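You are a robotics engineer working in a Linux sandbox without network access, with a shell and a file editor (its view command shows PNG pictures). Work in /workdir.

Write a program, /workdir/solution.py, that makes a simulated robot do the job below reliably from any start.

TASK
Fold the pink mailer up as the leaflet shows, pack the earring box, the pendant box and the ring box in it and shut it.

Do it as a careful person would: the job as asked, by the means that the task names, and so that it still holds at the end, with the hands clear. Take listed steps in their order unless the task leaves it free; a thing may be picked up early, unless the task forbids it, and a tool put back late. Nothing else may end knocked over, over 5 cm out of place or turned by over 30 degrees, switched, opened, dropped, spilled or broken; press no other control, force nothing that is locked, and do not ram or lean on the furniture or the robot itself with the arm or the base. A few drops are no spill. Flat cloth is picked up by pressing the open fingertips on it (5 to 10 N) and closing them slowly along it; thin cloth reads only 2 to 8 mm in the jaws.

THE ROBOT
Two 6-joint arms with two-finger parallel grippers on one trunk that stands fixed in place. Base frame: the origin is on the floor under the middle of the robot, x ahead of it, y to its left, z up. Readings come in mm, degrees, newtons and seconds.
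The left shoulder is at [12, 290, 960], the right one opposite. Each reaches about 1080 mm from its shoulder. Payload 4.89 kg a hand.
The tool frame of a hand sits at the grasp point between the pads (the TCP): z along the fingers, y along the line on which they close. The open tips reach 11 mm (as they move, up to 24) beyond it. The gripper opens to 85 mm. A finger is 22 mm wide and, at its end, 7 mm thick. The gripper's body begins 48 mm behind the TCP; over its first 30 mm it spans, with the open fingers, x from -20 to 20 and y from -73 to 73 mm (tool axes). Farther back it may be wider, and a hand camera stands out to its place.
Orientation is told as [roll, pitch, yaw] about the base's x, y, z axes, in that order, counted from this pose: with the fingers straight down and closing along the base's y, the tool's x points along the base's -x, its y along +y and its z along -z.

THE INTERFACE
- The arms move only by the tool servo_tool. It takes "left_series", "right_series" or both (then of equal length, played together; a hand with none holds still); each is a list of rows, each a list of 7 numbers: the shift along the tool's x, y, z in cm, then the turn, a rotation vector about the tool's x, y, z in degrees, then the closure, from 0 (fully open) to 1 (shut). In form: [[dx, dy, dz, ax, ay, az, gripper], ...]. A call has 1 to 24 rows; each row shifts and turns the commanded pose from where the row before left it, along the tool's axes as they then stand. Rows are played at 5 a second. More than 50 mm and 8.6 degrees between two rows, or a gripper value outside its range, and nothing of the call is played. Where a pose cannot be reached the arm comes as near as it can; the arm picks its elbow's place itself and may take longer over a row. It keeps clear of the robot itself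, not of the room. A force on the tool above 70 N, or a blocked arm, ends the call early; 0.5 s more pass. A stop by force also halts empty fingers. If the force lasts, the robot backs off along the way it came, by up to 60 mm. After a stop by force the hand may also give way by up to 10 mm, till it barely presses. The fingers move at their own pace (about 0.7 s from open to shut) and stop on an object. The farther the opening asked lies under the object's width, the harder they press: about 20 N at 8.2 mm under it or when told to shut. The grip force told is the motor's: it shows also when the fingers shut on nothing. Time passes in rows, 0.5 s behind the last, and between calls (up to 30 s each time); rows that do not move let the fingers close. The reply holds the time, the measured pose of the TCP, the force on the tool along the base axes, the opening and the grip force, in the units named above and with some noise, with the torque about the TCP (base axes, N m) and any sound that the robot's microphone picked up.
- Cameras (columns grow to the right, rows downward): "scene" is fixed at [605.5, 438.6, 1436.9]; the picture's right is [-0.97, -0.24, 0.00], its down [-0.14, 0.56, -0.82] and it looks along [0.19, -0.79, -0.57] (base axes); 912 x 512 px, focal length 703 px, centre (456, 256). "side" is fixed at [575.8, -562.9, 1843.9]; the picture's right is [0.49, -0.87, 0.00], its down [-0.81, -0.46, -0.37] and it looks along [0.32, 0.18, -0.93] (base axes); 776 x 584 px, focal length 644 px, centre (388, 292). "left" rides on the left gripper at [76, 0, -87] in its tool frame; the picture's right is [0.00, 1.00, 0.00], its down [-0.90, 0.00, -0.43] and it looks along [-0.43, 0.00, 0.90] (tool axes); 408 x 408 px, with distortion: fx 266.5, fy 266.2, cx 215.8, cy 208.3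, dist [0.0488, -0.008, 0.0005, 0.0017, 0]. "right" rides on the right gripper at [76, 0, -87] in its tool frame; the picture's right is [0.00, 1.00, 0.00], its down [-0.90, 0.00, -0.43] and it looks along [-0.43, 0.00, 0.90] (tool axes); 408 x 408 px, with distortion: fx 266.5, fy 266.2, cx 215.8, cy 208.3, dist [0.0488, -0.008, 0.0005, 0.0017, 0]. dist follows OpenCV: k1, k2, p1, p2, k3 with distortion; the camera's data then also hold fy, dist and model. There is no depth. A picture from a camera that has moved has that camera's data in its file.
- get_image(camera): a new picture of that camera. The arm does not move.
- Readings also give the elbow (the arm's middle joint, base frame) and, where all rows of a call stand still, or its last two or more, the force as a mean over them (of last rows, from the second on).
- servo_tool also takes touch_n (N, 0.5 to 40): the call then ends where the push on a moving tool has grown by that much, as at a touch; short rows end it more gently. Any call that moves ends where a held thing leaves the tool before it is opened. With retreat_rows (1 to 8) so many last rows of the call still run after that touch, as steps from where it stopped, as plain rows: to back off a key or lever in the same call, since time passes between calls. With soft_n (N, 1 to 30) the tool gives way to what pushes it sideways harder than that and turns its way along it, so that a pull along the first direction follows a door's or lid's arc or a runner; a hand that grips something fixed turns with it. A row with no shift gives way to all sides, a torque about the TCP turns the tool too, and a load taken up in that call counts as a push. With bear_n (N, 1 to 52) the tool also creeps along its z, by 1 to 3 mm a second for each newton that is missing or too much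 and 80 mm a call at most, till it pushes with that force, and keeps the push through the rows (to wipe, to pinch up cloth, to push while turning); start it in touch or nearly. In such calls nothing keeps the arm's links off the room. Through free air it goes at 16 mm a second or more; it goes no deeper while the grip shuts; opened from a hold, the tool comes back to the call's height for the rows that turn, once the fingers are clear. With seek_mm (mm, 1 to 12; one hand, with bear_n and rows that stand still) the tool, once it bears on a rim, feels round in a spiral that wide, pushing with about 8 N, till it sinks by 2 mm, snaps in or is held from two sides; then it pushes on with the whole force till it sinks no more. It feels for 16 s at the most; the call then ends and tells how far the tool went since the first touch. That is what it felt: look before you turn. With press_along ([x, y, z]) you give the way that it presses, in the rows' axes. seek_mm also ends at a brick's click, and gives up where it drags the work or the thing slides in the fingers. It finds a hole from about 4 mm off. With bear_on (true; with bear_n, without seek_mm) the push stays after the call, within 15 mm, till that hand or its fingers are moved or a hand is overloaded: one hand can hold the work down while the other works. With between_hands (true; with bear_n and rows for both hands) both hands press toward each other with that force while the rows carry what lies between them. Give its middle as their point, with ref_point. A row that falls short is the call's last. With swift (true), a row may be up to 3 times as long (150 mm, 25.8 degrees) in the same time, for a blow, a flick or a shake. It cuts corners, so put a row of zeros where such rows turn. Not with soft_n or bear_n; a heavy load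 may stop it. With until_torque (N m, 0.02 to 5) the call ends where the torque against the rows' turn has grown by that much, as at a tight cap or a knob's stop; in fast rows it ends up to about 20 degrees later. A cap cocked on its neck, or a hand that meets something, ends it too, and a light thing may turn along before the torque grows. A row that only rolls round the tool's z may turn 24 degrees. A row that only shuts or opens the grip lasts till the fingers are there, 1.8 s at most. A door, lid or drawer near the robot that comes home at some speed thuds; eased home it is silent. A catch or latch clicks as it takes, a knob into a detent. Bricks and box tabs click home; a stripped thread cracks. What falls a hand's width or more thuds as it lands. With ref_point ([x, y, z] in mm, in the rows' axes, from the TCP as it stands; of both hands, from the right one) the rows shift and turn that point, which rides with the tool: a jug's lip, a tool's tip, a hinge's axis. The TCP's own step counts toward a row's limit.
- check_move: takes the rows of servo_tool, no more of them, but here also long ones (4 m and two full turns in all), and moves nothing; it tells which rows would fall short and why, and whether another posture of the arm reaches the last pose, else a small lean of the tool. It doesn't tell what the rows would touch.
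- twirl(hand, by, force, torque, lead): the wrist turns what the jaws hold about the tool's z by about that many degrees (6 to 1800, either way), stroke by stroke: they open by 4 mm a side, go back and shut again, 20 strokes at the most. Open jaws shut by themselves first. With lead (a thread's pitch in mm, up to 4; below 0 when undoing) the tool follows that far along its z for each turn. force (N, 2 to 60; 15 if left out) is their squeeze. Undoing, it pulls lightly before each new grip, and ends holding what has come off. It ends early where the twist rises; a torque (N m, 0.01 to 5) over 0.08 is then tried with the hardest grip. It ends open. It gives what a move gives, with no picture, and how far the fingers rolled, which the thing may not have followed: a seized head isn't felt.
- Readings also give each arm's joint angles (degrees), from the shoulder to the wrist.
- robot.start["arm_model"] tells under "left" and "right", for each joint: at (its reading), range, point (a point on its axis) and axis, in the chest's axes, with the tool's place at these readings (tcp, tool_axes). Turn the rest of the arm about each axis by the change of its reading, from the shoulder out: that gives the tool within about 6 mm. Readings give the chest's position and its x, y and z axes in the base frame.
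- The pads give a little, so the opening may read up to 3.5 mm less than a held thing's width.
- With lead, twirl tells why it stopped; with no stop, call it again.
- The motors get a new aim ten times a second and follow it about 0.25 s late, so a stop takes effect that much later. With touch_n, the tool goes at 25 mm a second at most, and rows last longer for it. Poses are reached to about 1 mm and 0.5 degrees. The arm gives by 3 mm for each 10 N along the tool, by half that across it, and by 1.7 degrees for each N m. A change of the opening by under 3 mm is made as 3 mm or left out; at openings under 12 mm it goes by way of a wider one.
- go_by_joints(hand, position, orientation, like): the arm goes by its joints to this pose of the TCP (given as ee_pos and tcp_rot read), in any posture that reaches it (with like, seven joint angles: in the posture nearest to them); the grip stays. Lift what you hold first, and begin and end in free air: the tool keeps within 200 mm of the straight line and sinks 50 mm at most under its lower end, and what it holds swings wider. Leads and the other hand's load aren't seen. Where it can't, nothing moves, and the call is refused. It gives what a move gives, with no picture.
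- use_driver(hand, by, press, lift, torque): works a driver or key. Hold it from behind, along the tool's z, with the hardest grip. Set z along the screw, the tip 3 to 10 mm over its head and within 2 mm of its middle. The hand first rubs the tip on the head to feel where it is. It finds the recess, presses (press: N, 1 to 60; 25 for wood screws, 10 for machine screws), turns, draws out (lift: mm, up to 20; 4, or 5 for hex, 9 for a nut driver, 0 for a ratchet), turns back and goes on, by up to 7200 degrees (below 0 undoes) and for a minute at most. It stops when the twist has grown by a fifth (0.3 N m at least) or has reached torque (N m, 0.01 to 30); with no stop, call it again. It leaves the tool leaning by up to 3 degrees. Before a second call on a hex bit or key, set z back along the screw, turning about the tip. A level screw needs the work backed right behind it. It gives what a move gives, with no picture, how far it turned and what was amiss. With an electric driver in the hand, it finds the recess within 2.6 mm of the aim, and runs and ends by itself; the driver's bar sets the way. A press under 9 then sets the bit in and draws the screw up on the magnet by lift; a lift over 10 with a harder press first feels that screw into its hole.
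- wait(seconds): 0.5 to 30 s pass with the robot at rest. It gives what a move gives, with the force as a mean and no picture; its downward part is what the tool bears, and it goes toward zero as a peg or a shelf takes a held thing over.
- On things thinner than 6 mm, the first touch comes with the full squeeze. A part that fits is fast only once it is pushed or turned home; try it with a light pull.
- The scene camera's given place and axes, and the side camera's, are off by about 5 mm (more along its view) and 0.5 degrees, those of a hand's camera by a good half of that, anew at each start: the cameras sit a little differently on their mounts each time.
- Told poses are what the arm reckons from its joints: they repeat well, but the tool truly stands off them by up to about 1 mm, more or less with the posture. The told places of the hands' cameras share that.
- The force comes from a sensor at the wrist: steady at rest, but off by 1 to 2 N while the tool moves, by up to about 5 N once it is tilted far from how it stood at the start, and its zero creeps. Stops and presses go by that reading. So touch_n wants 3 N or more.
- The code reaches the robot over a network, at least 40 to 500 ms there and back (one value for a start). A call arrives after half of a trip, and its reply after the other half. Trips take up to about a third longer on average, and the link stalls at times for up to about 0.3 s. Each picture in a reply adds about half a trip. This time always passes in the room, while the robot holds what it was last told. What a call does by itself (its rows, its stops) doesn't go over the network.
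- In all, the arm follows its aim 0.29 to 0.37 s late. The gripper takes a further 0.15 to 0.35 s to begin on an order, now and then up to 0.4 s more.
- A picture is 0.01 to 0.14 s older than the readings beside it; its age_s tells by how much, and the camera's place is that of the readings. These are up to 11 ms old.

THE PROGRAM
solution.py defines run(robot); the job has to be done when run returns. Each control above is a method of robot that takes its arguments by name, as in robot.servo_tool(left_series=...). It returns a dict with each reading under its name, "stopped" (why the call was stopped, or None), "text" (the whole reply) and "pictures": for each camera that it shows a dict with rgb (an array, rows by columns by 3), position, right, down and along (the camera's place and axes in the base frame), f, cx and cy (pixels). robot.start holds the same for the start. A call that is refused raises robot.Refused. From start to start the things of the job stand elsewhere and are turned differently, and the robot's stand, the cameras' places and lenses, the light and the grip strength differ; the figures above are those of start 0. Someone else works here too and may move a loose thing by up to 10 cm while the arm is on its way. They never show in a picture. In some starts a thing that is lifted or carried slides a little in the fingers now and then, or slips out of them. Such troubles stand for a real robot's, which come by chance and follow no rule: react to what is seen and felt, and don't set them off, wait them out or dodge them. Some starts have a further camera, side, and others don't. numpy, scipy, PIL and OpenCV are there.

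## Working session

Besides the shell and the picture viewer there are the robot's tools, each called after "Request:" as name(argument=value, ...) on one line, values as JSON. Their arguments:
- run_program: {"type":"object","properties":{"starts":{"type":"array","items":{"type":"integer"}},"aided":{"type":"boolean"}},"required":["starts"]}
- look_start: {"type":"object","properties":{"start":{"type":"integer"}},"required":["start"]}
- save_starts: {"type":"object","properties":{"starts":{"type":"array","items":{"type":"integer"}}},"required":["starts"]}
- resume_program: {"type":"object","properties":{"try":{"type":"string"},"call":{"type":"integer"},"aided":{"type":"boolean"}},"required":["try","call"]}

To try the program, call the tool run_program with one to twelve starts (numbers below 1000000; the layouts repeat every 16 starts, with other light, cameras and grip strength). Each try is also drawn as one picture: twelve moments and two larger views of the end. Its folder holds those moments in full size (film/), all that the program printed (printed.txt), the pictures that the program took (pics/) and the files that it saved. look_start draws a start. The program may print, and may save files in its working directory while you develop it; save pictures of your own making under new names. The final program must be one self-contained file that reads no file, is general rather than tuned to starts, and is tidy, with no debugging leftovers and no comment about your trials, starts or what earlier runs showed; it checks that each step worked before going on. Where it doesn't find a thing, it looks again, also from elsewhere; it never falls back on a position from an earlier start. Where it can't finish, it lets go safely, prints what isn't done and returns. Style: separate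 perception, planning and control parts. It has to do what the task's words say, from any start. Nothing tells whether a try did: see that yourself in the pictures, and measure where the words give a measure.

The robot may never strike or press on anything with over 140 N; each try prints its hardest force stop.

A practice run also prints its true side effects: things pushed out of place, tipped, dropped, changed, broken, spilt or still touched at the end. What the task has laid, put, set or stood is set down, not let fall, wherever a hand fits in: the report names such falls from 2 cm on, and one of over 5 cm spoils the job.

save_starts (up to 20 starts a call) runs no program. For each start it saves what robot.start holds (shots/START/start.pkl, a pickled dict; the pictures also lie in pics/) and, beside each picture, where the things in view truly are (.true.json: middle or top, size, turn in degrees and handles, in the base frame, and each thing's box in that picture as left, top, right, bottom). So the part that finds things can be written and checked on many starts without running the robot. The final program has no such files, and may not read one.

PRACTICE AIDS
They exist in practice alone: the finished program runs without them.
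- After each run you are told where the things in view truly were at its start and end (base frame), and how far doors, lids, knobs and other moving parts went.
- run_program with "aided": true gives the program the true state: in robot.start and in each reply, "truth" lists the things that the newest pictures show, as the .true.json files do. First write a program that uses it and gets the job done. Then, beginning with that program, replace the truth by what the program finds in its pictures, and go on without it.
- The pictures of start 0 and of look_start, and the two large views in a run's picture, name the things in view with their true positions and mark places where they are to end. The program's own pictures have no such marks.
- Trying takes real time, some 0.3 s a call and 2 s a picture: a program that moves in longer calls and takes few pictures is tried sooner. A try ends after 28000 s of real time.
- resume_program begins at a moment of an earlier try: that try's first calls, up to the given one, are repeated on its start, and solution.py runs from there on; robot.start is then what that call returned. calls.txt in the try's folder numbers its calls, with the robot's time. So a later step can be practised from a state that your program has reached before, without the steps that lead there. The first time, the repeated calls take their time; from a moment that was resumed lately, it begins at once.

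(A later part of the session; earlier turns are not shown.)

View /workdir/runs/073_start31/film.png

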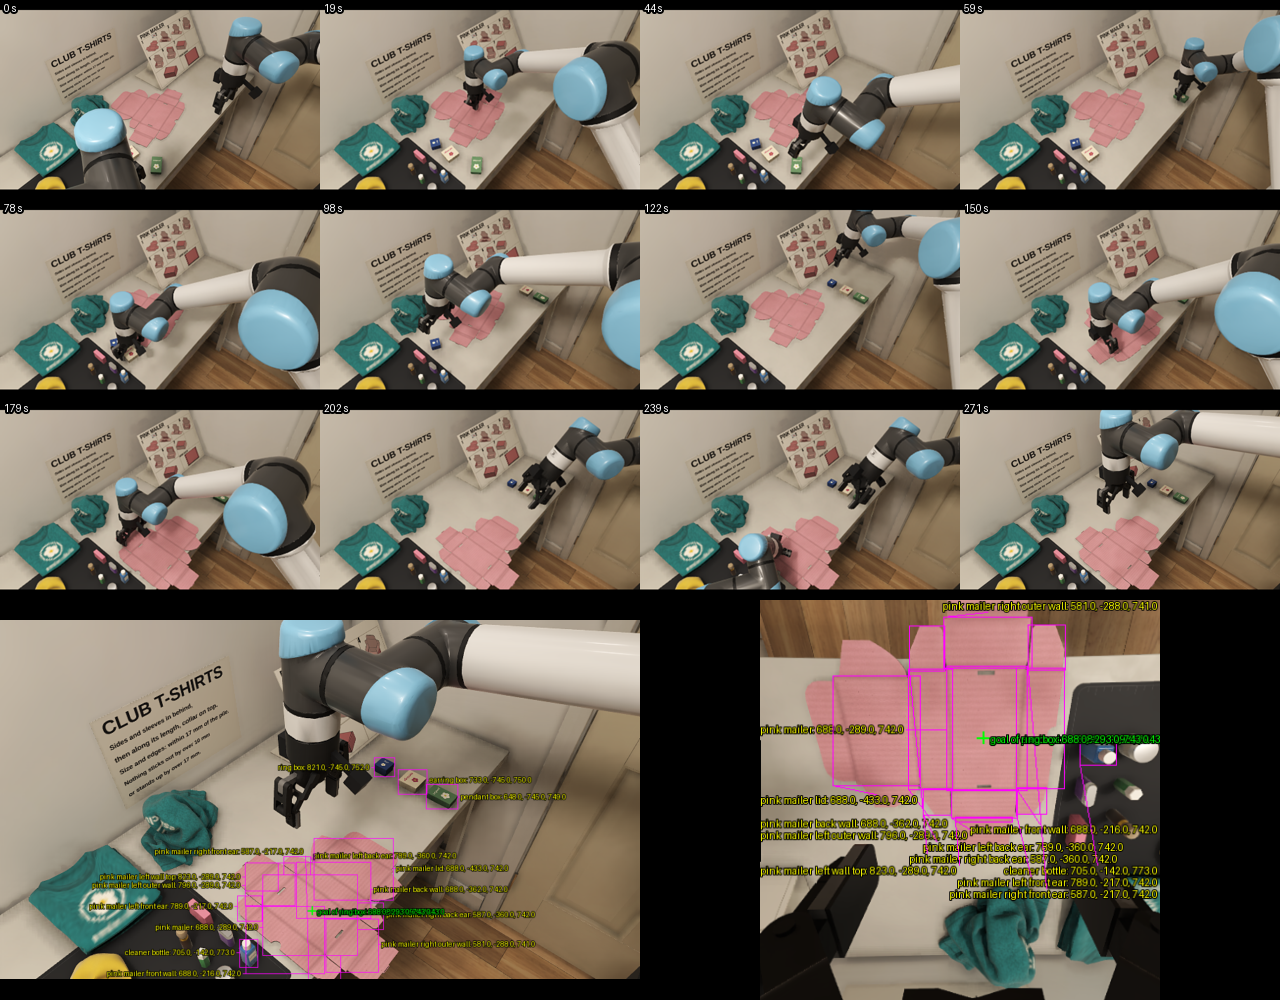

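```bash
cd /workdir; ls; cat parts/1_base.py parts/2_perception.py
```

```text
__pycache__
boxtest.py
build.py
card.py
dump.py
ed.py
gaps.py
geo.py
kin.py
lib.py
ov.py
parts
pics
probe.npy
pt.py
reach.py
runs
search1.py
search2.py
shots
show.py
solution.py
start0
t.py
t_slide.py
"""Folds the pink mailer, packs the three jewellery boxes in it and shuts it.

A flat panel cannot be picked off the table, and a crease keeps only part of a
fold.  So the blank is first turned so that its ears, side walls and tuck flap
hang over the table's edge, where they are creased.  It is then put together in
the leaflet's order, packed and shut.  Lengths are in mm, angles in degrees.
"""
import math
import re
from collections import namedtuple
from contextlib import contextmanager, suppress

import cv2
import numpy as np
from scipy.spatial.transform import Rotation


# =============================================================================
# Geometry
# =============================================================================

UP = np.array([0.0, 0.0, 1.0])
Pose = namedtuple("Pose", "p R w")  # TCP, tool axes as columns, opening


class Trouble(Exception):
    """A step did not work."""


def sind(angle):
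    return math.sin(math.radians(angle))


def cosd(angle):
    return math.cos(math.radians(angle))


def wrap(angle, period=360.0):
    return (angle + period / 2) % period - period / 2


def unit(vector):
    vector = np.asarray(vector, float)
    return vector / np.linalg.norm(vector)


def turn(axis, angle):
    """Rotation matrix about a unit axis."""
    x, y, z = axis
    cross = np.array([[0, -z, y], [z, 0, -x], [-y, x, 0]], float)
    return np.eye(3) + sind(angle) * cross + (1 - cosd(angle)) * cross @ cross


def rotation_vector(R):
    return np.degrees(Rotation.from_matrix(R).as_rotvec())


def rotation_matrix(vector):
    return Rotation.from_rotvec(np.radians(vector)).as_matrix()


def tool_axes(fingers, camera_side):
    """Tool axes from the fingers' direction and the side that the camera is on."""
    z = unit(fingers)
    x = unit(np.asarray(camera_side, float) - z * np.dot(camera_side, z))
    return np.stack([x, np.cross(z, x), z], axis=1)


def leaning(azimuth, tilt, camera_below=True):
    """Tool axes with the fingers down, leaning by tilt toward the azimuth."""
    ahead = np.array([cosd(azimuth), sind(azimuth), 0.0])
    top = ahead * cosd(tilt) + UP * sind(tilt)
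    return tool_axes(ahead * sind(tilt) - UP * cosd(tilt), -top if camera_below else top)


def shifted(pose, shift, w=None):
    return Pose(pose.p + shift, pose.R, pose.w if w is None else w)


def rolled(pose, angle):
    return Pose(pose.p, pose.R @ turn(UP, angle), pose.w)


class Frame:
    """A level frame with its origin at o, turned by yaw about the vertical."""

    def __init__(self, x, y, z, yaw):
        self.o = np.array([x, y, z], float)
        self.yaw = float(yaw)
        self.R = turn(UP, yaw)
        self.ex, self.ey = self.R[:, 0], self.R[:, 1]

    def __call__(self, x, y, z=0.0):
        return self.o + self.vector(x, y, z)

    def vector(self, x, y, z=0.0):
        return self.R @ np.array([x, y, z], float)

    def local(self, points):
        return (np.asarray(points) - self.o) @ self.R

    def toward(self, other, share):
        return Frame(*(self.o + (other.o - self.o) * share), self.yaw + (other.yaw - self.yaw) * share)

    def near(self, other, distance, angle):
        return np.linalg.norm(self.o - other.o) <= distance and abs(wrap(self.yaw - other.yaw)) <= angle


# =============================================================================
# Models of the mailer, the boxes and the robot
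# =============================================================================

# The mailer's frame has its origin under the middle of the floor, Y toward the
# lid and X toward the right side wall.  Hinge angles are 0 in the flat blank.
THICKNESS = 2.9
HINGE_Z = THICKNESS / 2
BLANK_MIDDLE = (0.0, 47.0)
SIDES = {1: "right", -1: "left"}
ENDS = {1: "back", -1: "front"}
Panel = namedtuple("Panel", "parent hinge outward outline")


def blank_panels():
    def mirrored(half):
        return half + [(-x, y) for x, y in reversed(half)]

    notch = [(11.0, -97.0), (9.5, -91.5), (5.5, -87.5)]
    rounding = [(67.3, 213.5), (65.2, 220.4), (62, 225.4), (55, 231), (47, 233.6)]
    panels = {
        "floor": Panel(None, None, None, mirrored([(83, -49), (83, 49)])),
        "front wall": Panel("floor", (0, -49), (0, -1), mirrored([(80.5, -49), (80.5, -97)] + notch)),
        "back wall": Panel("floor", (0, 49), (0, 1), mirrored([(80.5, 49), (80.5, 97)])),
        "lid": Panel("back wall", (0, 97), (0, 1), mirrored([(72.3, 97), (72.3, 191.5)])),
        "flap": Panel("lid", (0, 191.5), (0, 1), mirrored([(67.3, 191.5)] + rounding)),
    }
    for k, side in SIDES.items():
        def add(name, parent, hinge, outline, s=1):
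            panels[f"{side} {name}"] = Panel(parent, (k * hinge, 0), (k, 0), [(k * x, s * y) for x, y in outline])

        for s, end in ENDS.items():
            add(f"{end} ear", f"{end} wall", 80.5, [(80.5, 52.5), (125, 52.5), (125, 79), (100, 93.7), (80.5, 95)], s)
        add("outer wall", "floor", 83, [(83, -50.3), (131.5, -50.3), (131.5, 50.3), (83, 50.3)])
        add("wall top", f"{side} outer wall", 131.5, [(131.5, -46.5), (138.3, -46.5), (138.3, 46.5), (131.5, 46.5)])
        add("inner wall", f"{side} wall top", 138.3,
            [(138.3, -46), (184, -43.5), (184, -10), (186.8, -7), (186.8, 7), (184, 10), (184, 43.5), (138.3, 46)])
        add("wing", "lid", 72.3,
            [(72.3, 99), (79, 99.5), (89.2, 107.4), (97.9, 117.2), (111, 139), (111, 171.3), (72.3, 185.3)])
    return panels


PANELS = blank_panels()
# the hinges that the rolled side walls lock, and their angles
LOCKED = {"front wall": 89.5, "back wall": 89.5,
          **{f"{side} {part}": angle for side in SIDES.values() for part, angle in
             (("front ear", 89.5), ("back ear", 89.5), ("outer wall", 89.5), ("wall top", 92.5), ("inner wall", 87.0))}}


class Card:
    """The mailer as it stands: its frame and its hinge angles."""

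    def __init__(self, frame, angles=None):
        self.frame = frame
        self.angles = dict(angles or {})
        self._placed = {"floor": (frame.R, frame.o)}

    def angle(self, name):
        return self.angles.get(name, 0.0)

    def folded(self, angles):
        return Card(self.frame, {**self.angles, **angles})

    def moved(self, frame):
        return Card(frame, self.angles)

    def placed(self, name):
        """Rotation and shift that take a panel from the flat blank to the base frame."""
        if name not in self._placed:
            parent, hinge, outward, _ = PANELS[name]
            R, t = self.placed(parent)
            fold = turn((outward[1], -outward[0], 0), self.angle(name))
            pivot = np.array([*hinge, HINGE_Z])
            self._placed[name] = R @ fold, R @ (pivot - fold @ pivot) + t
        return self._placed[name]

    def point(self, name, x, y, z=HINGE_Z):
        R, t = self.placed(name)
        return R @ np.array([x, y, z]) + t


BOXES = {"earring box": (52.0, 52.0, 20.0), "pendant box": (40.0, 66.0, 18.0), "ring box": (38.0, 38.0, 24.0)}

FULL_OPENING = 85.0
PAD_THICKNESS = 7.5
PAD_HALF_WIDTH = 11.0


def tip_reach(w):
    """How far the fingertips stand beyond the TCP at an opening."""
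    return math.sqrt(57.5 ** 2 - (w / 2 - 5.6) ** 2) - 33.8


def hand_spheres(pose):
    """Spheres (x, y, z, radius) that cover the gripper, its camera and the flange."""
    half, tip, shut = pose.w / 2, tip_reach(pose.w), 1 - pose.w / FULL_OPENING
    spheres = [(0, 0, -85, 30), (0, 0, -110, 40), (0, 0, -135, 42), (0, 0, -165, 42), (0, 0, -200, 44),
               (0, 0, -242, 48), (0, 0, -270, 46), (82, 0, -100, 24), (58, 0, -115, 13),
               (-45, 0, -100, 20), (-45, 0, -122, 20)]
    for s in (-1, 1):
        joint = np.array([0, s * (half + 18), tip - 51])
        knuckle = np.array([0, s * (55 - 6 * shut), 24 * shut - 90])
        spheres += [(x, s * (half + 4), tip - z, 4.5) for x in (-7, 0, 7) for z in (4, 12, 20, 28, 34)]
        spheres += [(0, s * (half + 5), tip - 24, 11), (0, s * (half + 10), tip - 38, 14), (*joint, 15),
                    (*(joint + knuckle) / 2, 16), (*knuckle, 16)]
        spheres += [(x, s * (half + 13) / 2, (tip - 123) / 2, 11) for x in (-9, 9)]
    spheres = np.array(spheres, float)
    return np.c_[spheres[:, :3] @ pose.R.T + pose.p, spheres[:, 3]]


def sphere_gap(a, b):
    return (np.linalg.norm(a[:, None, :3] - b[None, :, :3], axis=2) - a[:, None, 3] - b[None, :, 3]).min()


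class Arm:
    """Kinematics of one arm, from the model in the start readings."""

    def __init__(self, start, side):
        model = start["arm_model"][side]
        chest, origin = np.array(start["chest axes"]).T, np.array(start["chest position"])
        self.moving = [i for i, (low, high) in enumerate(model["range"]) if high > low]
        self.zero = np.array(model["at"])[self.moving]
        self.limits = np.array(model["range"])[self.moving]
        self.points = np.array(model["point"])[self.moving] @ chest.T + origin
        self.axes = [unit(chest @ model["axis"][i]) for i in self.moving]
        self.tcp = chest @ model["tcp"] + origin
        self.tool = chest @ np.array(model["tool_axes"]).T

    def forward(self, joints):
        """TCP, tool axes, and a point on each joint's axis and that axis."""
        R, t, points, axes = np.eye(3), np.zeros(3), [], []
        for point, axis, angle in zip(self.points, self.axes, joints - self.zero):
            points.append(R @ point + t)
            axes.append(R @ axis)
            step = turn(axis, angle)
            R, t = R @ step, R @ (point - step @ point) + t
        return R @ self.tcp + t, R @ self.tool, np.array(points), np.array(axes)

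    def inverse(self, pose, joints):
        """Joint angles near the given ones that reach the pose, or None."""
        for _ in range(60):
            p, R, points, axes = self.forward(joints)
            error = np.r_[pose.p - p, 300 * np.radians(rotation_vector(pose.R @ R.T))]
            if np.linalg.norm(error) < 0.5:
                return joints
            J = np.vstack([np.cross(axes, p - points).T, 300 * axes.T])
            step = np.degrees(np.linalg.solve(J.T @ J + 100 * np.eye(len(joints)), J.T @ error))
            joints = np.clip(joints + step * min(1, 20 / abs(step).max()), *self.limits.T)
        return None

    def track(self, poses):
        """Joint angles along the poses, or None if the arm cannot follow them."""
        for roll in (0, -120, 120):
            course = [np.r_[self.zero[:-1], roll]]
            for pose in poses:
                course.append(self.inverse(pose, course[-1]))
                if course[-1] is None:
                    break
            else:
                return np.array(course[1:])
        return None

    def strain(self, poses):
        """By how many degrees a way folds the arm too far on itself, or stretches it too far."""
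        course = self.track(poses)
        if course is None:
            return math.inf
        elbow, wrist = course[:, 2], course[:, 3]
        return max((elbow + 0.3 * np.maximum(0, wrist - 220)).max() - 155, 20 - elbow.min())

    def spheres(self, joints):
        """Spheres that cover the forearm and the wrist."""
        p, R, points, _ = self.forward(joints)
        elbow, wrist, bend, flange = points[2], points[3], points[4], p - 242 * R[:, 2]
        links = ((elbow, wrist), (wrist + 0.3 * (wrist - bend), bend), (bend + 0.3 * (bend - flange), flange))
        centres = np.vstack([np.linspace(a, b, int(np.linalg.norm(a - b) / 30) + 2) for a, b in links])
        return np.c_[centres, np.full(len(centres), 48.0)]


# =============================================================================
# Perception
# =============================================================================

Table = namedtuple("Table", "z edge")  # height of the top, x of the front edge


class Shot:
    """A white-balanced picture of the hand's camera, with the parts that the robot hides."""

    def __init__(self, picture, robot_spheres):
        self.told_place = np.array(picture["position"], float)
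        self.told_axes = np.array([picture["right"], picture["down"], picture["along"]], float).T
        self.focal = np.array([picture["f"], picture.get("fy", picture["f"])], float)
        self.centre = np.array([picture["cx"], picture["cy"]], float)
        self.distortion = np.array(picture.get("dist", np.zeros(5)), float)
        self.mount(np.zeros(6))

        rgb = cv2.GaussianBlur(np.asarray(picture["rgb"], np.float32), (0, 0), 0.6)
        self.size = rgb.shape[1::-1]
        pixels = rgb[::3, ::3].reshape(-1, 3)
        low, high = np.percentile(pixels[:, 1], (88, 98))
        self.rgb = rgb / np.median(pixels[(pixels[:, 1] >= low) & (pixels[:, 1] <= high)], axis=0)
        self.bright = self.rgb.max(axis=2)
        self.red = (self.rgb[..., 0] - self.rgb[..., 1]) / (self.bright + 0.03)
        self.blue = (self.rgb[..., 2] - self.rgb[..., 1]) / (self.bright + 0.03)
        self.open = self._open_view(robot_spheres)

        pink = np.minimum(self.red, 0.75 * self.red + 2 * self.blue) * (self.bright > 0.1)
        clearly = pink[(pink > 0.04) & (self.open > 0)]
        level = np.clip(np.median(clearly), 0.07, 0.22) if clearly.size else 0.2
        self.pink = np.clip(pink / level, 0, 1).astype(np.float32)

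    def mount(self, error):
        """Corrects the camera's told place by a shift and a turn in its own axes."""
        self.place = self.told_place + self.told_axes @ error[:3]
        self.axes = self.told_axes @ rotation_matrix(error[3:])

    def _open_view(self, spheres):
        u, v = np.meshgrid(*(np.arange(1.5, size, 4) for size in self.size))
        rays = np.dstack([(u - self.centre[0]) / self.focal[0], (v - self.centre[1]) / self.focal[1], np.ones_like(u)])
        rays /= np.linalg.norm(rays, axis=2, keepdims=True)
        centres, radii = (spheres[:, :3] - self.place) @ self.axes, spheres[:, 3] + 2.5
        outside = np.linalg.norm(centres, axis=1) > radii + 12
        centres, radii = centres[outside], radii[outside]
        along = rays @ centres.T
        hidden = ((along > 0) & ((centres ** 2).sum(axis=1) - along ** 2 < radii ** 2)).any(axis=2)
        view = cv2.resize((~hidden).astype(np.float32), self.size, interpolation=cv2.INTER_NEAREST)
        return cv2.erode(view, np.ones((7, 7)), borderType=cv2.BORDER_CONSTANT, borderValue=0)

    def project(self, points):
        local = (np.asarray(points) - self.place) @ self.axes
        flat = np.clip(local[..., :2] / np.maximum(local[..., 2:], 1.0), -1.5, 1.5)
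        x, y = flat[..., 0], flat[..., 1]
        k1, k2, p1, p2, k3 = self.distortion
        r2 = x * x + y * y
        radial = 1 + r2 * (k1 + r2 * (k2 + r2 * k3))
        return self.centre + self.focal * np.stack([x * radial + 2 * p1 * x * y + p2 * (r2 + 2 * x * x),
< truncated lines 373-424 >
...ts, np.full(len(points), face)] @ R.T + t


def silhouette(card, shot):
    mask = np.zeros((2 * shot.size[1], 2 * shot.size[0]), np.uint8)
    for name, panel in PANELS.items():
        faces = [facing_points(card, name, shot, panel.outline)]
        if panel.parent:
            root = [p for p in panel.outline if abs(np.dot(np.subtract(p, panel.hinge), panel.outward)) < 0.01]
            faces.append(np.array([card.point(part, *p, z) for part in (name, panel.parent)
                                   for p in root for z in (0, THICKNESS)]))
        polygons = [np.round((2 * shot.project(face) + 0.5) * 16).astype(np.int32) for face in faces]
        for polygon in polygons[:1] + [cv2.convexHull(fold) for fold in polygons[1:]]:
            cv2.fillPoly(mask, [polygon], 1, shift=4)
    return cv2.resize(mask.astype(np.float32), shot.size, interpolation=cv2.INTER_AREA)


def outline_points(card, shot):
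    """Points of the card that make its outline in a shot: places, panels, pixels and outward pixel directions."""
    points, owners, tangents, outs = [], [], [], []
    for name, (rim, normals) in RIMS.items():
        R = card.placed(name)[0]
        points.append(facing_points(card, name, shot, rim))
        tangents.append(normals[:, ::-1] * [-1, 1] @ R[:, :2].T)
        outs.append(normals @ R[:, :2].T)
        owners += [name] * len(rim)
    points, tangents, outs = np.vstack(points), np.vstack(tangents), np.vstack(outs)
    pixels = shot.project(points)
    normals = (shot.project(points + tangents) - pixels)[:, ::-1] * [-1, 1]
    normals *= np.sign((normals * (shot.project(points + outs) - pixels)).sum(axis=1, keepdims=True))
    length = np.linalg.norm(normals, axis=1)
    normals /= np.maximum(length, 1e-6)[:, None]
    across = pixels[:, None] + normals[:, None] * np.array([-3, -1.3, 1.3, 3])[:, None]
    mask = sample(silhouette(card, shot), across)
    keep = (mask[:, :2].min(axis=1) > 0.7) & (mask[:, 2:].max(axis=1) < 0.3) & (length > 0.15) \
        & (sample(shot.open, across).min(axis=1) > 0.9)
    return points[keep], np.array(owners)[keep], pixels[keep], normals[keep]


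def pink_edges(shot, pixels, normals, reach):
    """How far out along each normal the pink ends, and how clearly."""
    offsets = np.arange(-reach - 2, reach + 2.1, 0.5)
    profile = sample(shot.pink, pixels[:, None] + normals[:, None] * offsets[:, None])
    count = len(offsets) - 8
    step = sum(profile[:, i:i + count] - profile[:, 8 - i:8 - i + count] for i in range(1, 4)) / 3
    offsets = offsets[4:-4]
    best = np.clip(np.argmax(step * (1 - 0.5 * (offsets / reach) ** 2), axis=1), 1, count - 2)
    before, peak, after = (step[np.arange(len(best)), best + i] for i in (-1, 0, 1))
    return offsets[best] + 0.5 * np.clip((before - after) / np.minimum(2 * (before + after - 2 * peak), -1e-6), -1, 1), peak


def moves_with(name, hinge):
    return name is not None and (name == hinge or moves_with(PANELS[name].parent, hinge))


CARRIED = {hinge: [name for name in PANELS if moves_with(name, hinge)] for hinge in HINGES}


def outline_equations(card, shot, reach):
    """Misfits of the outline in pixels, their clearness, and their change with each unknown.

    The unknowns: x, y, z, yaw, the hinge angles, the mount's six errors, and the outline's swell.
    """
    points, owners, pixels, normals = outline_points(card, shot)
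    misfit, clearness = pink_edges(shot, pixels, normals, reach)
    slope = np.stack([((shot.project(points + 0.1 * axis) - pixels) * normals).sum(axis=1) / 0.1
                      for axis in np.eye(3)], axis=1)

    def turning(axis, pivot):
        return (slope * np.cross(axis, points - pivot)).sum(axis=1) * math.radians(1)

    columns = [*slope.T, turning(UP, card.frame.o)]
    for name in HINGES:
        parent, hinge, outward, _ = PANELS[name]
        axis = card.placed(parent)[0] @ [outward[1], -outward[0], 0]
        columns.append(turning(axis, card.point(parent, *hinge)) * np.isin(owners, CARRIED[name]))
    columns += [-slope @ axis for axis in shot.axes.T] + [-turning(axis, shot.place) for axis in shot.axes.T]
    return misfit, clearness, np.stack(columns + [np.ones(len(points))], axis=1)


def fit_outline(shots, card, mount, spreads, calibrating=False):
    """Fits the card, and when calibrating its height and the camera's mount, to the pink outlines.

    Gives the card, the mount and the share of the outline that fits.
    """
    start = np.r_[card.frame.o, card.frame.yaw, [card.angle(name) for name in HINGES], mount, 0.0]
    spread = np.r_[100, 100, spreads.get("z", 1e-3), 100, [spreads[name] for name in HINGES],
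                   np.array([4, 4, 4, 0.4, 0.4, 0.4]) * (1 if calibrating else 1e-4), 0.4]
    values, share = start.copy(), 0.0
    for reach in (14, 14, 9, 9, 5, 5, 3, 3, 3):
        parts = [outline_equations(card, shot, reach) for shot in shots]
        misfit, clearness, J = (np.concatenate(part) for part in zip(*parts))
        if len(misfit) < 25:
            return card, mount, 0.0
        misfit, step = misfit - values[-1], np.zeros(len(values))
        for scale in (0.5 * reach, 0.3 * reach, 0.2 * reach):
            weight = (clearness > 0.3) / (1 + ((misfit - J @ step) / scale) ** 2) ** 2 / (0.3 * reach) ** 2
            step = np.linalg.solve((J.T * weight) @ J + np.diag(spread ** -2.0),
                                   (J.T * weight) @ misfit + (start - values) / spread ** 2)
        values += step
        card, mount = Card(Frame(*values[:4]), zip(HINGES, values[4:-7])), values[-7:-1]
        for shot in shots:
            shot.mount(mount)
        share = float(np.mean((clearness > 0.3) & (abs(misfit - J @ step) < 1.3)))
    return card, mount, share


def agreement(card, shots):
    """Pink pixels that the card covers, less the others that it covers."""
    return sum(float((silhouette(card, shot) * (2 * shot.pink - 1) * shot.open).sum()) for shot in shots)


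def search_card(shots, card, yaws):
    """The frame, among all places and the given yaws, at which the card covers the pink best."""
    plan = Plan(card.frame.o[2] + THICKNESS, 5.0)
    layers = [plan.of(shot, shot.pink) for shot in shots]
    pink = sum((2 * image - 1) * seen for image, seen in layers) / np.maximum(1, sum(seen for _, seen in layers))
    half = 52
    pink = np.pad(pink, half).astype(np.float32)
    best = (-np.inf, card.frame)
    for yaw in yaws:
        turned = card.moved(Frame(*card.frame.o, yaw))
        stamp = np.zeros((2 * half + 1, 2 * half + 1), np.float32)
        for name, panel in PANELS.items():
            corners = np.array([turned.point(name, *p) for p in panel.outline])
            rays = corners - shots[0].place
            shadow = shots[0].place + rays * (plan.points[0, 0, 2] - shots[0].place[2]) / rays[:, 2:]
            cells = (shadow - card.frame.o)[:, 1::-1] / plan.cell + half
            cv2.fillPoly(stamp, [np.round(cells * 16).astype(np.int32)], 1.0, shift=4)
        _, score, _, (column, row) = cv2.minMaxLoc(cv2.matchTemplate(pink, stamp, cv2.TM_CCORR))
        if score > best[0]:
            best = (score, Frame(*plan.points[row, column, :2], card.frame.o[2], yaw))
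    return card.moved(best[1])


# ---- the small boxes

def box_colours(shot, name):
    """Where a shot shows the colour that marks the box, and where the colour of its top."""
    if name == "pendant box":
        mark = top = (shot.red < -0.12) & (shot.blue < -0.09) & (shot.blue < 0.45 * shot.red)
    elif name == "ring box":
        mark = top = (shot.blue > 0.2) & (shot.red < -0.03) & (shot.blue > -1.3 * shot.red)
    else:
        top = (abs(shot.red) < 0.07) & (shot.blue < 0.09) & (shot.blue > -0.2) & (shot.bright > 0.62)
        mark = (shot.red > 0.15) & (shot.blue > -0.07) & (shot.bright > 0.4)
    return tuple((mask & (shot.bright > 0.15)).astype(np.float32) for mask in (mark, top))


def placed_points(poses, z, points):
    """Points of a box for each of the poses (x, y, yaw)."""
    c, s = np.cos(np.radians(poses[:, 2:])), np.sin(np.radians(poses[:, 2:]))
    x, y, height = np.transpose(points)
    return np.dstack([poses[:, :1] + c * x - s * y, poses[:, 1:2] + s * x + c * y, z + height + 0 * c])


def box_scores(shot, name, poses, z, colours, width):
    """How well the box's top, at each pose, has the right colour and a sharp rim all round."""
    half_x, half_y, height = np.array(BOXES[name]) * [0.5, 0.5, 1]
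    rim, normals = rim_samples([(-half_x, -half_y), (half_x, -half_y), (half_x, half_y), (-half_x, half_y)])
    inner, outer, band = (shot.project(placed_points(poses, z, np.c_[rim + normals * d, np.full(len(rim), height)]))
                          for d in (-width, width, -3.5))
    inside, seen = sample(shot.rgb, inner), sample(shot.open, outer)
    if name == "earring box":
        step = (inside - sample(shot.rgb, outer))[..., 1]
    else:
        step = np.linalg.norm(inside - sample(shot.rgb, outer), axis=2)
    edge = np.tanh(step / 0.25) * seen
    return edge.mean(axis=1) * (0.2 + 0.8 * sample(colours[1], band).mean(axis=1))


def fit_box(shot, name, middle, z):
    """The best pose of the box near a place, and its score."""
    colours = box_colours(shot, name)
    pixel = np.linalg.norm(np.r_[middle, z] - shot.place) / shot.focal[0]
    best, score = np.array([*middle, 0.0]), 0.0
    for shift, spin, width in ((np.arange(-12, 13, 3), np.arange(0, 180, 7.5), 2.2),
                               (np.arange(-3, 3.1, 1), np.arange(-6, 6.1, 2), 1.4),
                               (np.arange(-1, 1.1, 0.25), np.arange(-2, 2.1, 0.5), 1.0)):
        poses = best + np.array(np.meshgrid(shift, shift, spin)).reshape(3, -1).T
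        scores = box_scores(shot, name, poses, z, colours, max(width, 1.1 * pixel))
        best, score = poses[scores.argmax()], float(scores.max())
    return Frame(*best[:2], z, best[2]), score


def search_box(shot, name, z):
    """Tries the box on every patch of its marking colour; gives the best pose and its score."""
    size = BOXES[name]
    plan = Plan(z + size[2], 2.0)
    mark, seen = plan.of(shot, box_colours(shot, name)[0])
    span = 7 if name == "earring box" else int(min(size[:2]) / plan.cell)
    cover = cv2.GaussianBlur(cv2.blur(mark * seen, (span, span)), (0, 0), span / 5)
    if name == "earring box":
        top = plan.of(shot, box_colours(shot, name)[1])[0]
        around = (cv2.blur(top, (19, 19)) * 19 ** 2 - cv2.blur(top, (11, 11)) * 11 ** 2) / (19 ** 2 - 11 ** 2)
        cover *= around > 0.6
    found = (None, 0.0)
    for _ in range(4):
        _, peak, _, (column, row) = cv2.minMaxLoc(cover)
        if peak < 0.2:
            break
        cv2.circle(cover, (column, row), 15, 0, -1)
        found = max(found, fit_box(shot, name, plan.points[row, column, :2], z), key=lambda fit: fit[1])
    return found


# ---- the table

def front_edge(shots, z):
    """Where the bright table top begins, seen from the robot."""
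    plan = Plan(z, 1.0, xs=(400, 850), ys=(-800, -200))
    rises = np.zeros(len(plan.points) - 6)
    for shot in shots:
        light, seen = plan.of(shot, np.clip(shot.rgb.min(axis=2), 0.5, 0.9))
        rises += ((light[6:] - light[:-6]) * (seen[6:] & seen[:-6])).sum(axis=1)
    near_top = np.flatnonzero(rises > 0.9 * rises.max())
    return float(plan.points[3:, 0, 0][near_top].mean())


def clutter_map(shot, boxes, name):
    """A plan round the named box, and how much each of its cells is taken by other things."""
    x, y, z = boxes[name].o
    plan = Plan(z, 2.0, xs=(x - 200, x + 200), ys=(y - 200, y + 200))
    plain = (abs(shot.red) < 0.08) & (abs(shot.blue) < 0.1)
    blank = (shot.pink > 0.6) & (shot.red < 0.33) & (shot.bright > 0.6)
    taken = np.where(blank | (plain & (shot.bright > 0.45)), 0.0, np.where(plain, 0.3, 1.0))
    taken, seen = plan.of(shot, taken.astype(np.float32))
    taken[~seen] = 0.3

    def under(points, which):
        return (abs(boxes[which].local(points)[..., :2]) < np.array(BOXES[which][:2]) / 2 + 2).all(axis=2)

    lifted = plan.points + (shot.place - plan.points) * BOXES[name][2] / (shot.place[2] - z)
    taken[under(lifted, name) | under(plan.points, name)] = 0.0
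    for other in boxes.keys() - {name}:
        taken[under(plan.points, other)] = 1.0
    return plan, taken


class Eyes:
    """Finds the things in shots of the right hand's camera, whose mount it calibrates on the flat blank."""

    FITS = 0.62

    def __init__(self):
        self.mount = np.zeros(6)

    def shot(self, picture, robot_spheres):
        shot = Shot(picture, robot_spheres)
        shot.mount(self.mount)
        return shot

    def find_blank(self, shots, z):
        """The flat blank anywhere on a table of about this height, or None."""
        spreads = dict.fromkeys(HINGES, 0.3)
        card = search_card(shots, Card(Frame(800, -400, z, 0)), range(0, 360, 4))
        card, _, share = fit_outline(shots, card, self.mount, {**spreads, "z": 30})
        return card if share > 0.4 else None

    def calibrate(self, shots, card):
        """Calibrates on shots of the flat blank from several sides; gives the blank, or None."""
        card, mount, share = fit_outline(shots, card, self.mount, dict.fromkeys(HINGES, 0.3), calibrating=True)
        if share > 0.8:
            self.mount = mount
        for shot in shots:
            shot.mount(self.mount)
        return card if share > 0.8 else None

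    def fit_card(self, shots, guess, doubtful=()):
        """The mailer, near the guess or elsewhere, with the doubtful hinges at any angle; or None."""
        spreads = {name: 20 if name in doubtful else 0.5 if guess.angle(name) in (0, LOCKED.get(name)) else 3
                   for name in HINGES}
        card, _, share = fit_outline(shots, guess, self.mount, spreads)
        if share < 0.8:
            flat = all(abs(angle) < 10 for angle in guess.angles.values())
            yaws = guess.frame.yaw + (np.arange(0, 360, 4) if flat else np.arange(-60, 61, 4))
            found = search_card(shots, search_card(shots, guess, yaws), yaws)
            card, _, share = max((card, None, share), fit_outline(shots, found, self.mount, spreads), key=lambda fit: fit[2])
        changed = {}
        for name in doubtful:
            scores = {angle: agreement(card.folded({name: angle}), shots) for angle in range(0, 91, 10)}
            angle = max(scores, key=scores.get)
            if scores[angle] > agreement(card, shots) + 60:
                changed[name] = angle
        if changed:
            card, _, share = fit_outline(shots, card.folded(changed), self.mount, spreads)
        self.share = share
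        if share < self.FITS:
            return None
        return guess.moved(card.frame).folded({name: card.angle(name) for name in doubtful})

    def find_box(self, shots, name, z):
        """A box standing at height z, or None."""
        box, score = max((search_box(shot, name, z) for shot in shots), key=lambda fit: fit[1])
        self.score = score
        return box if score > 0.45 else None
```

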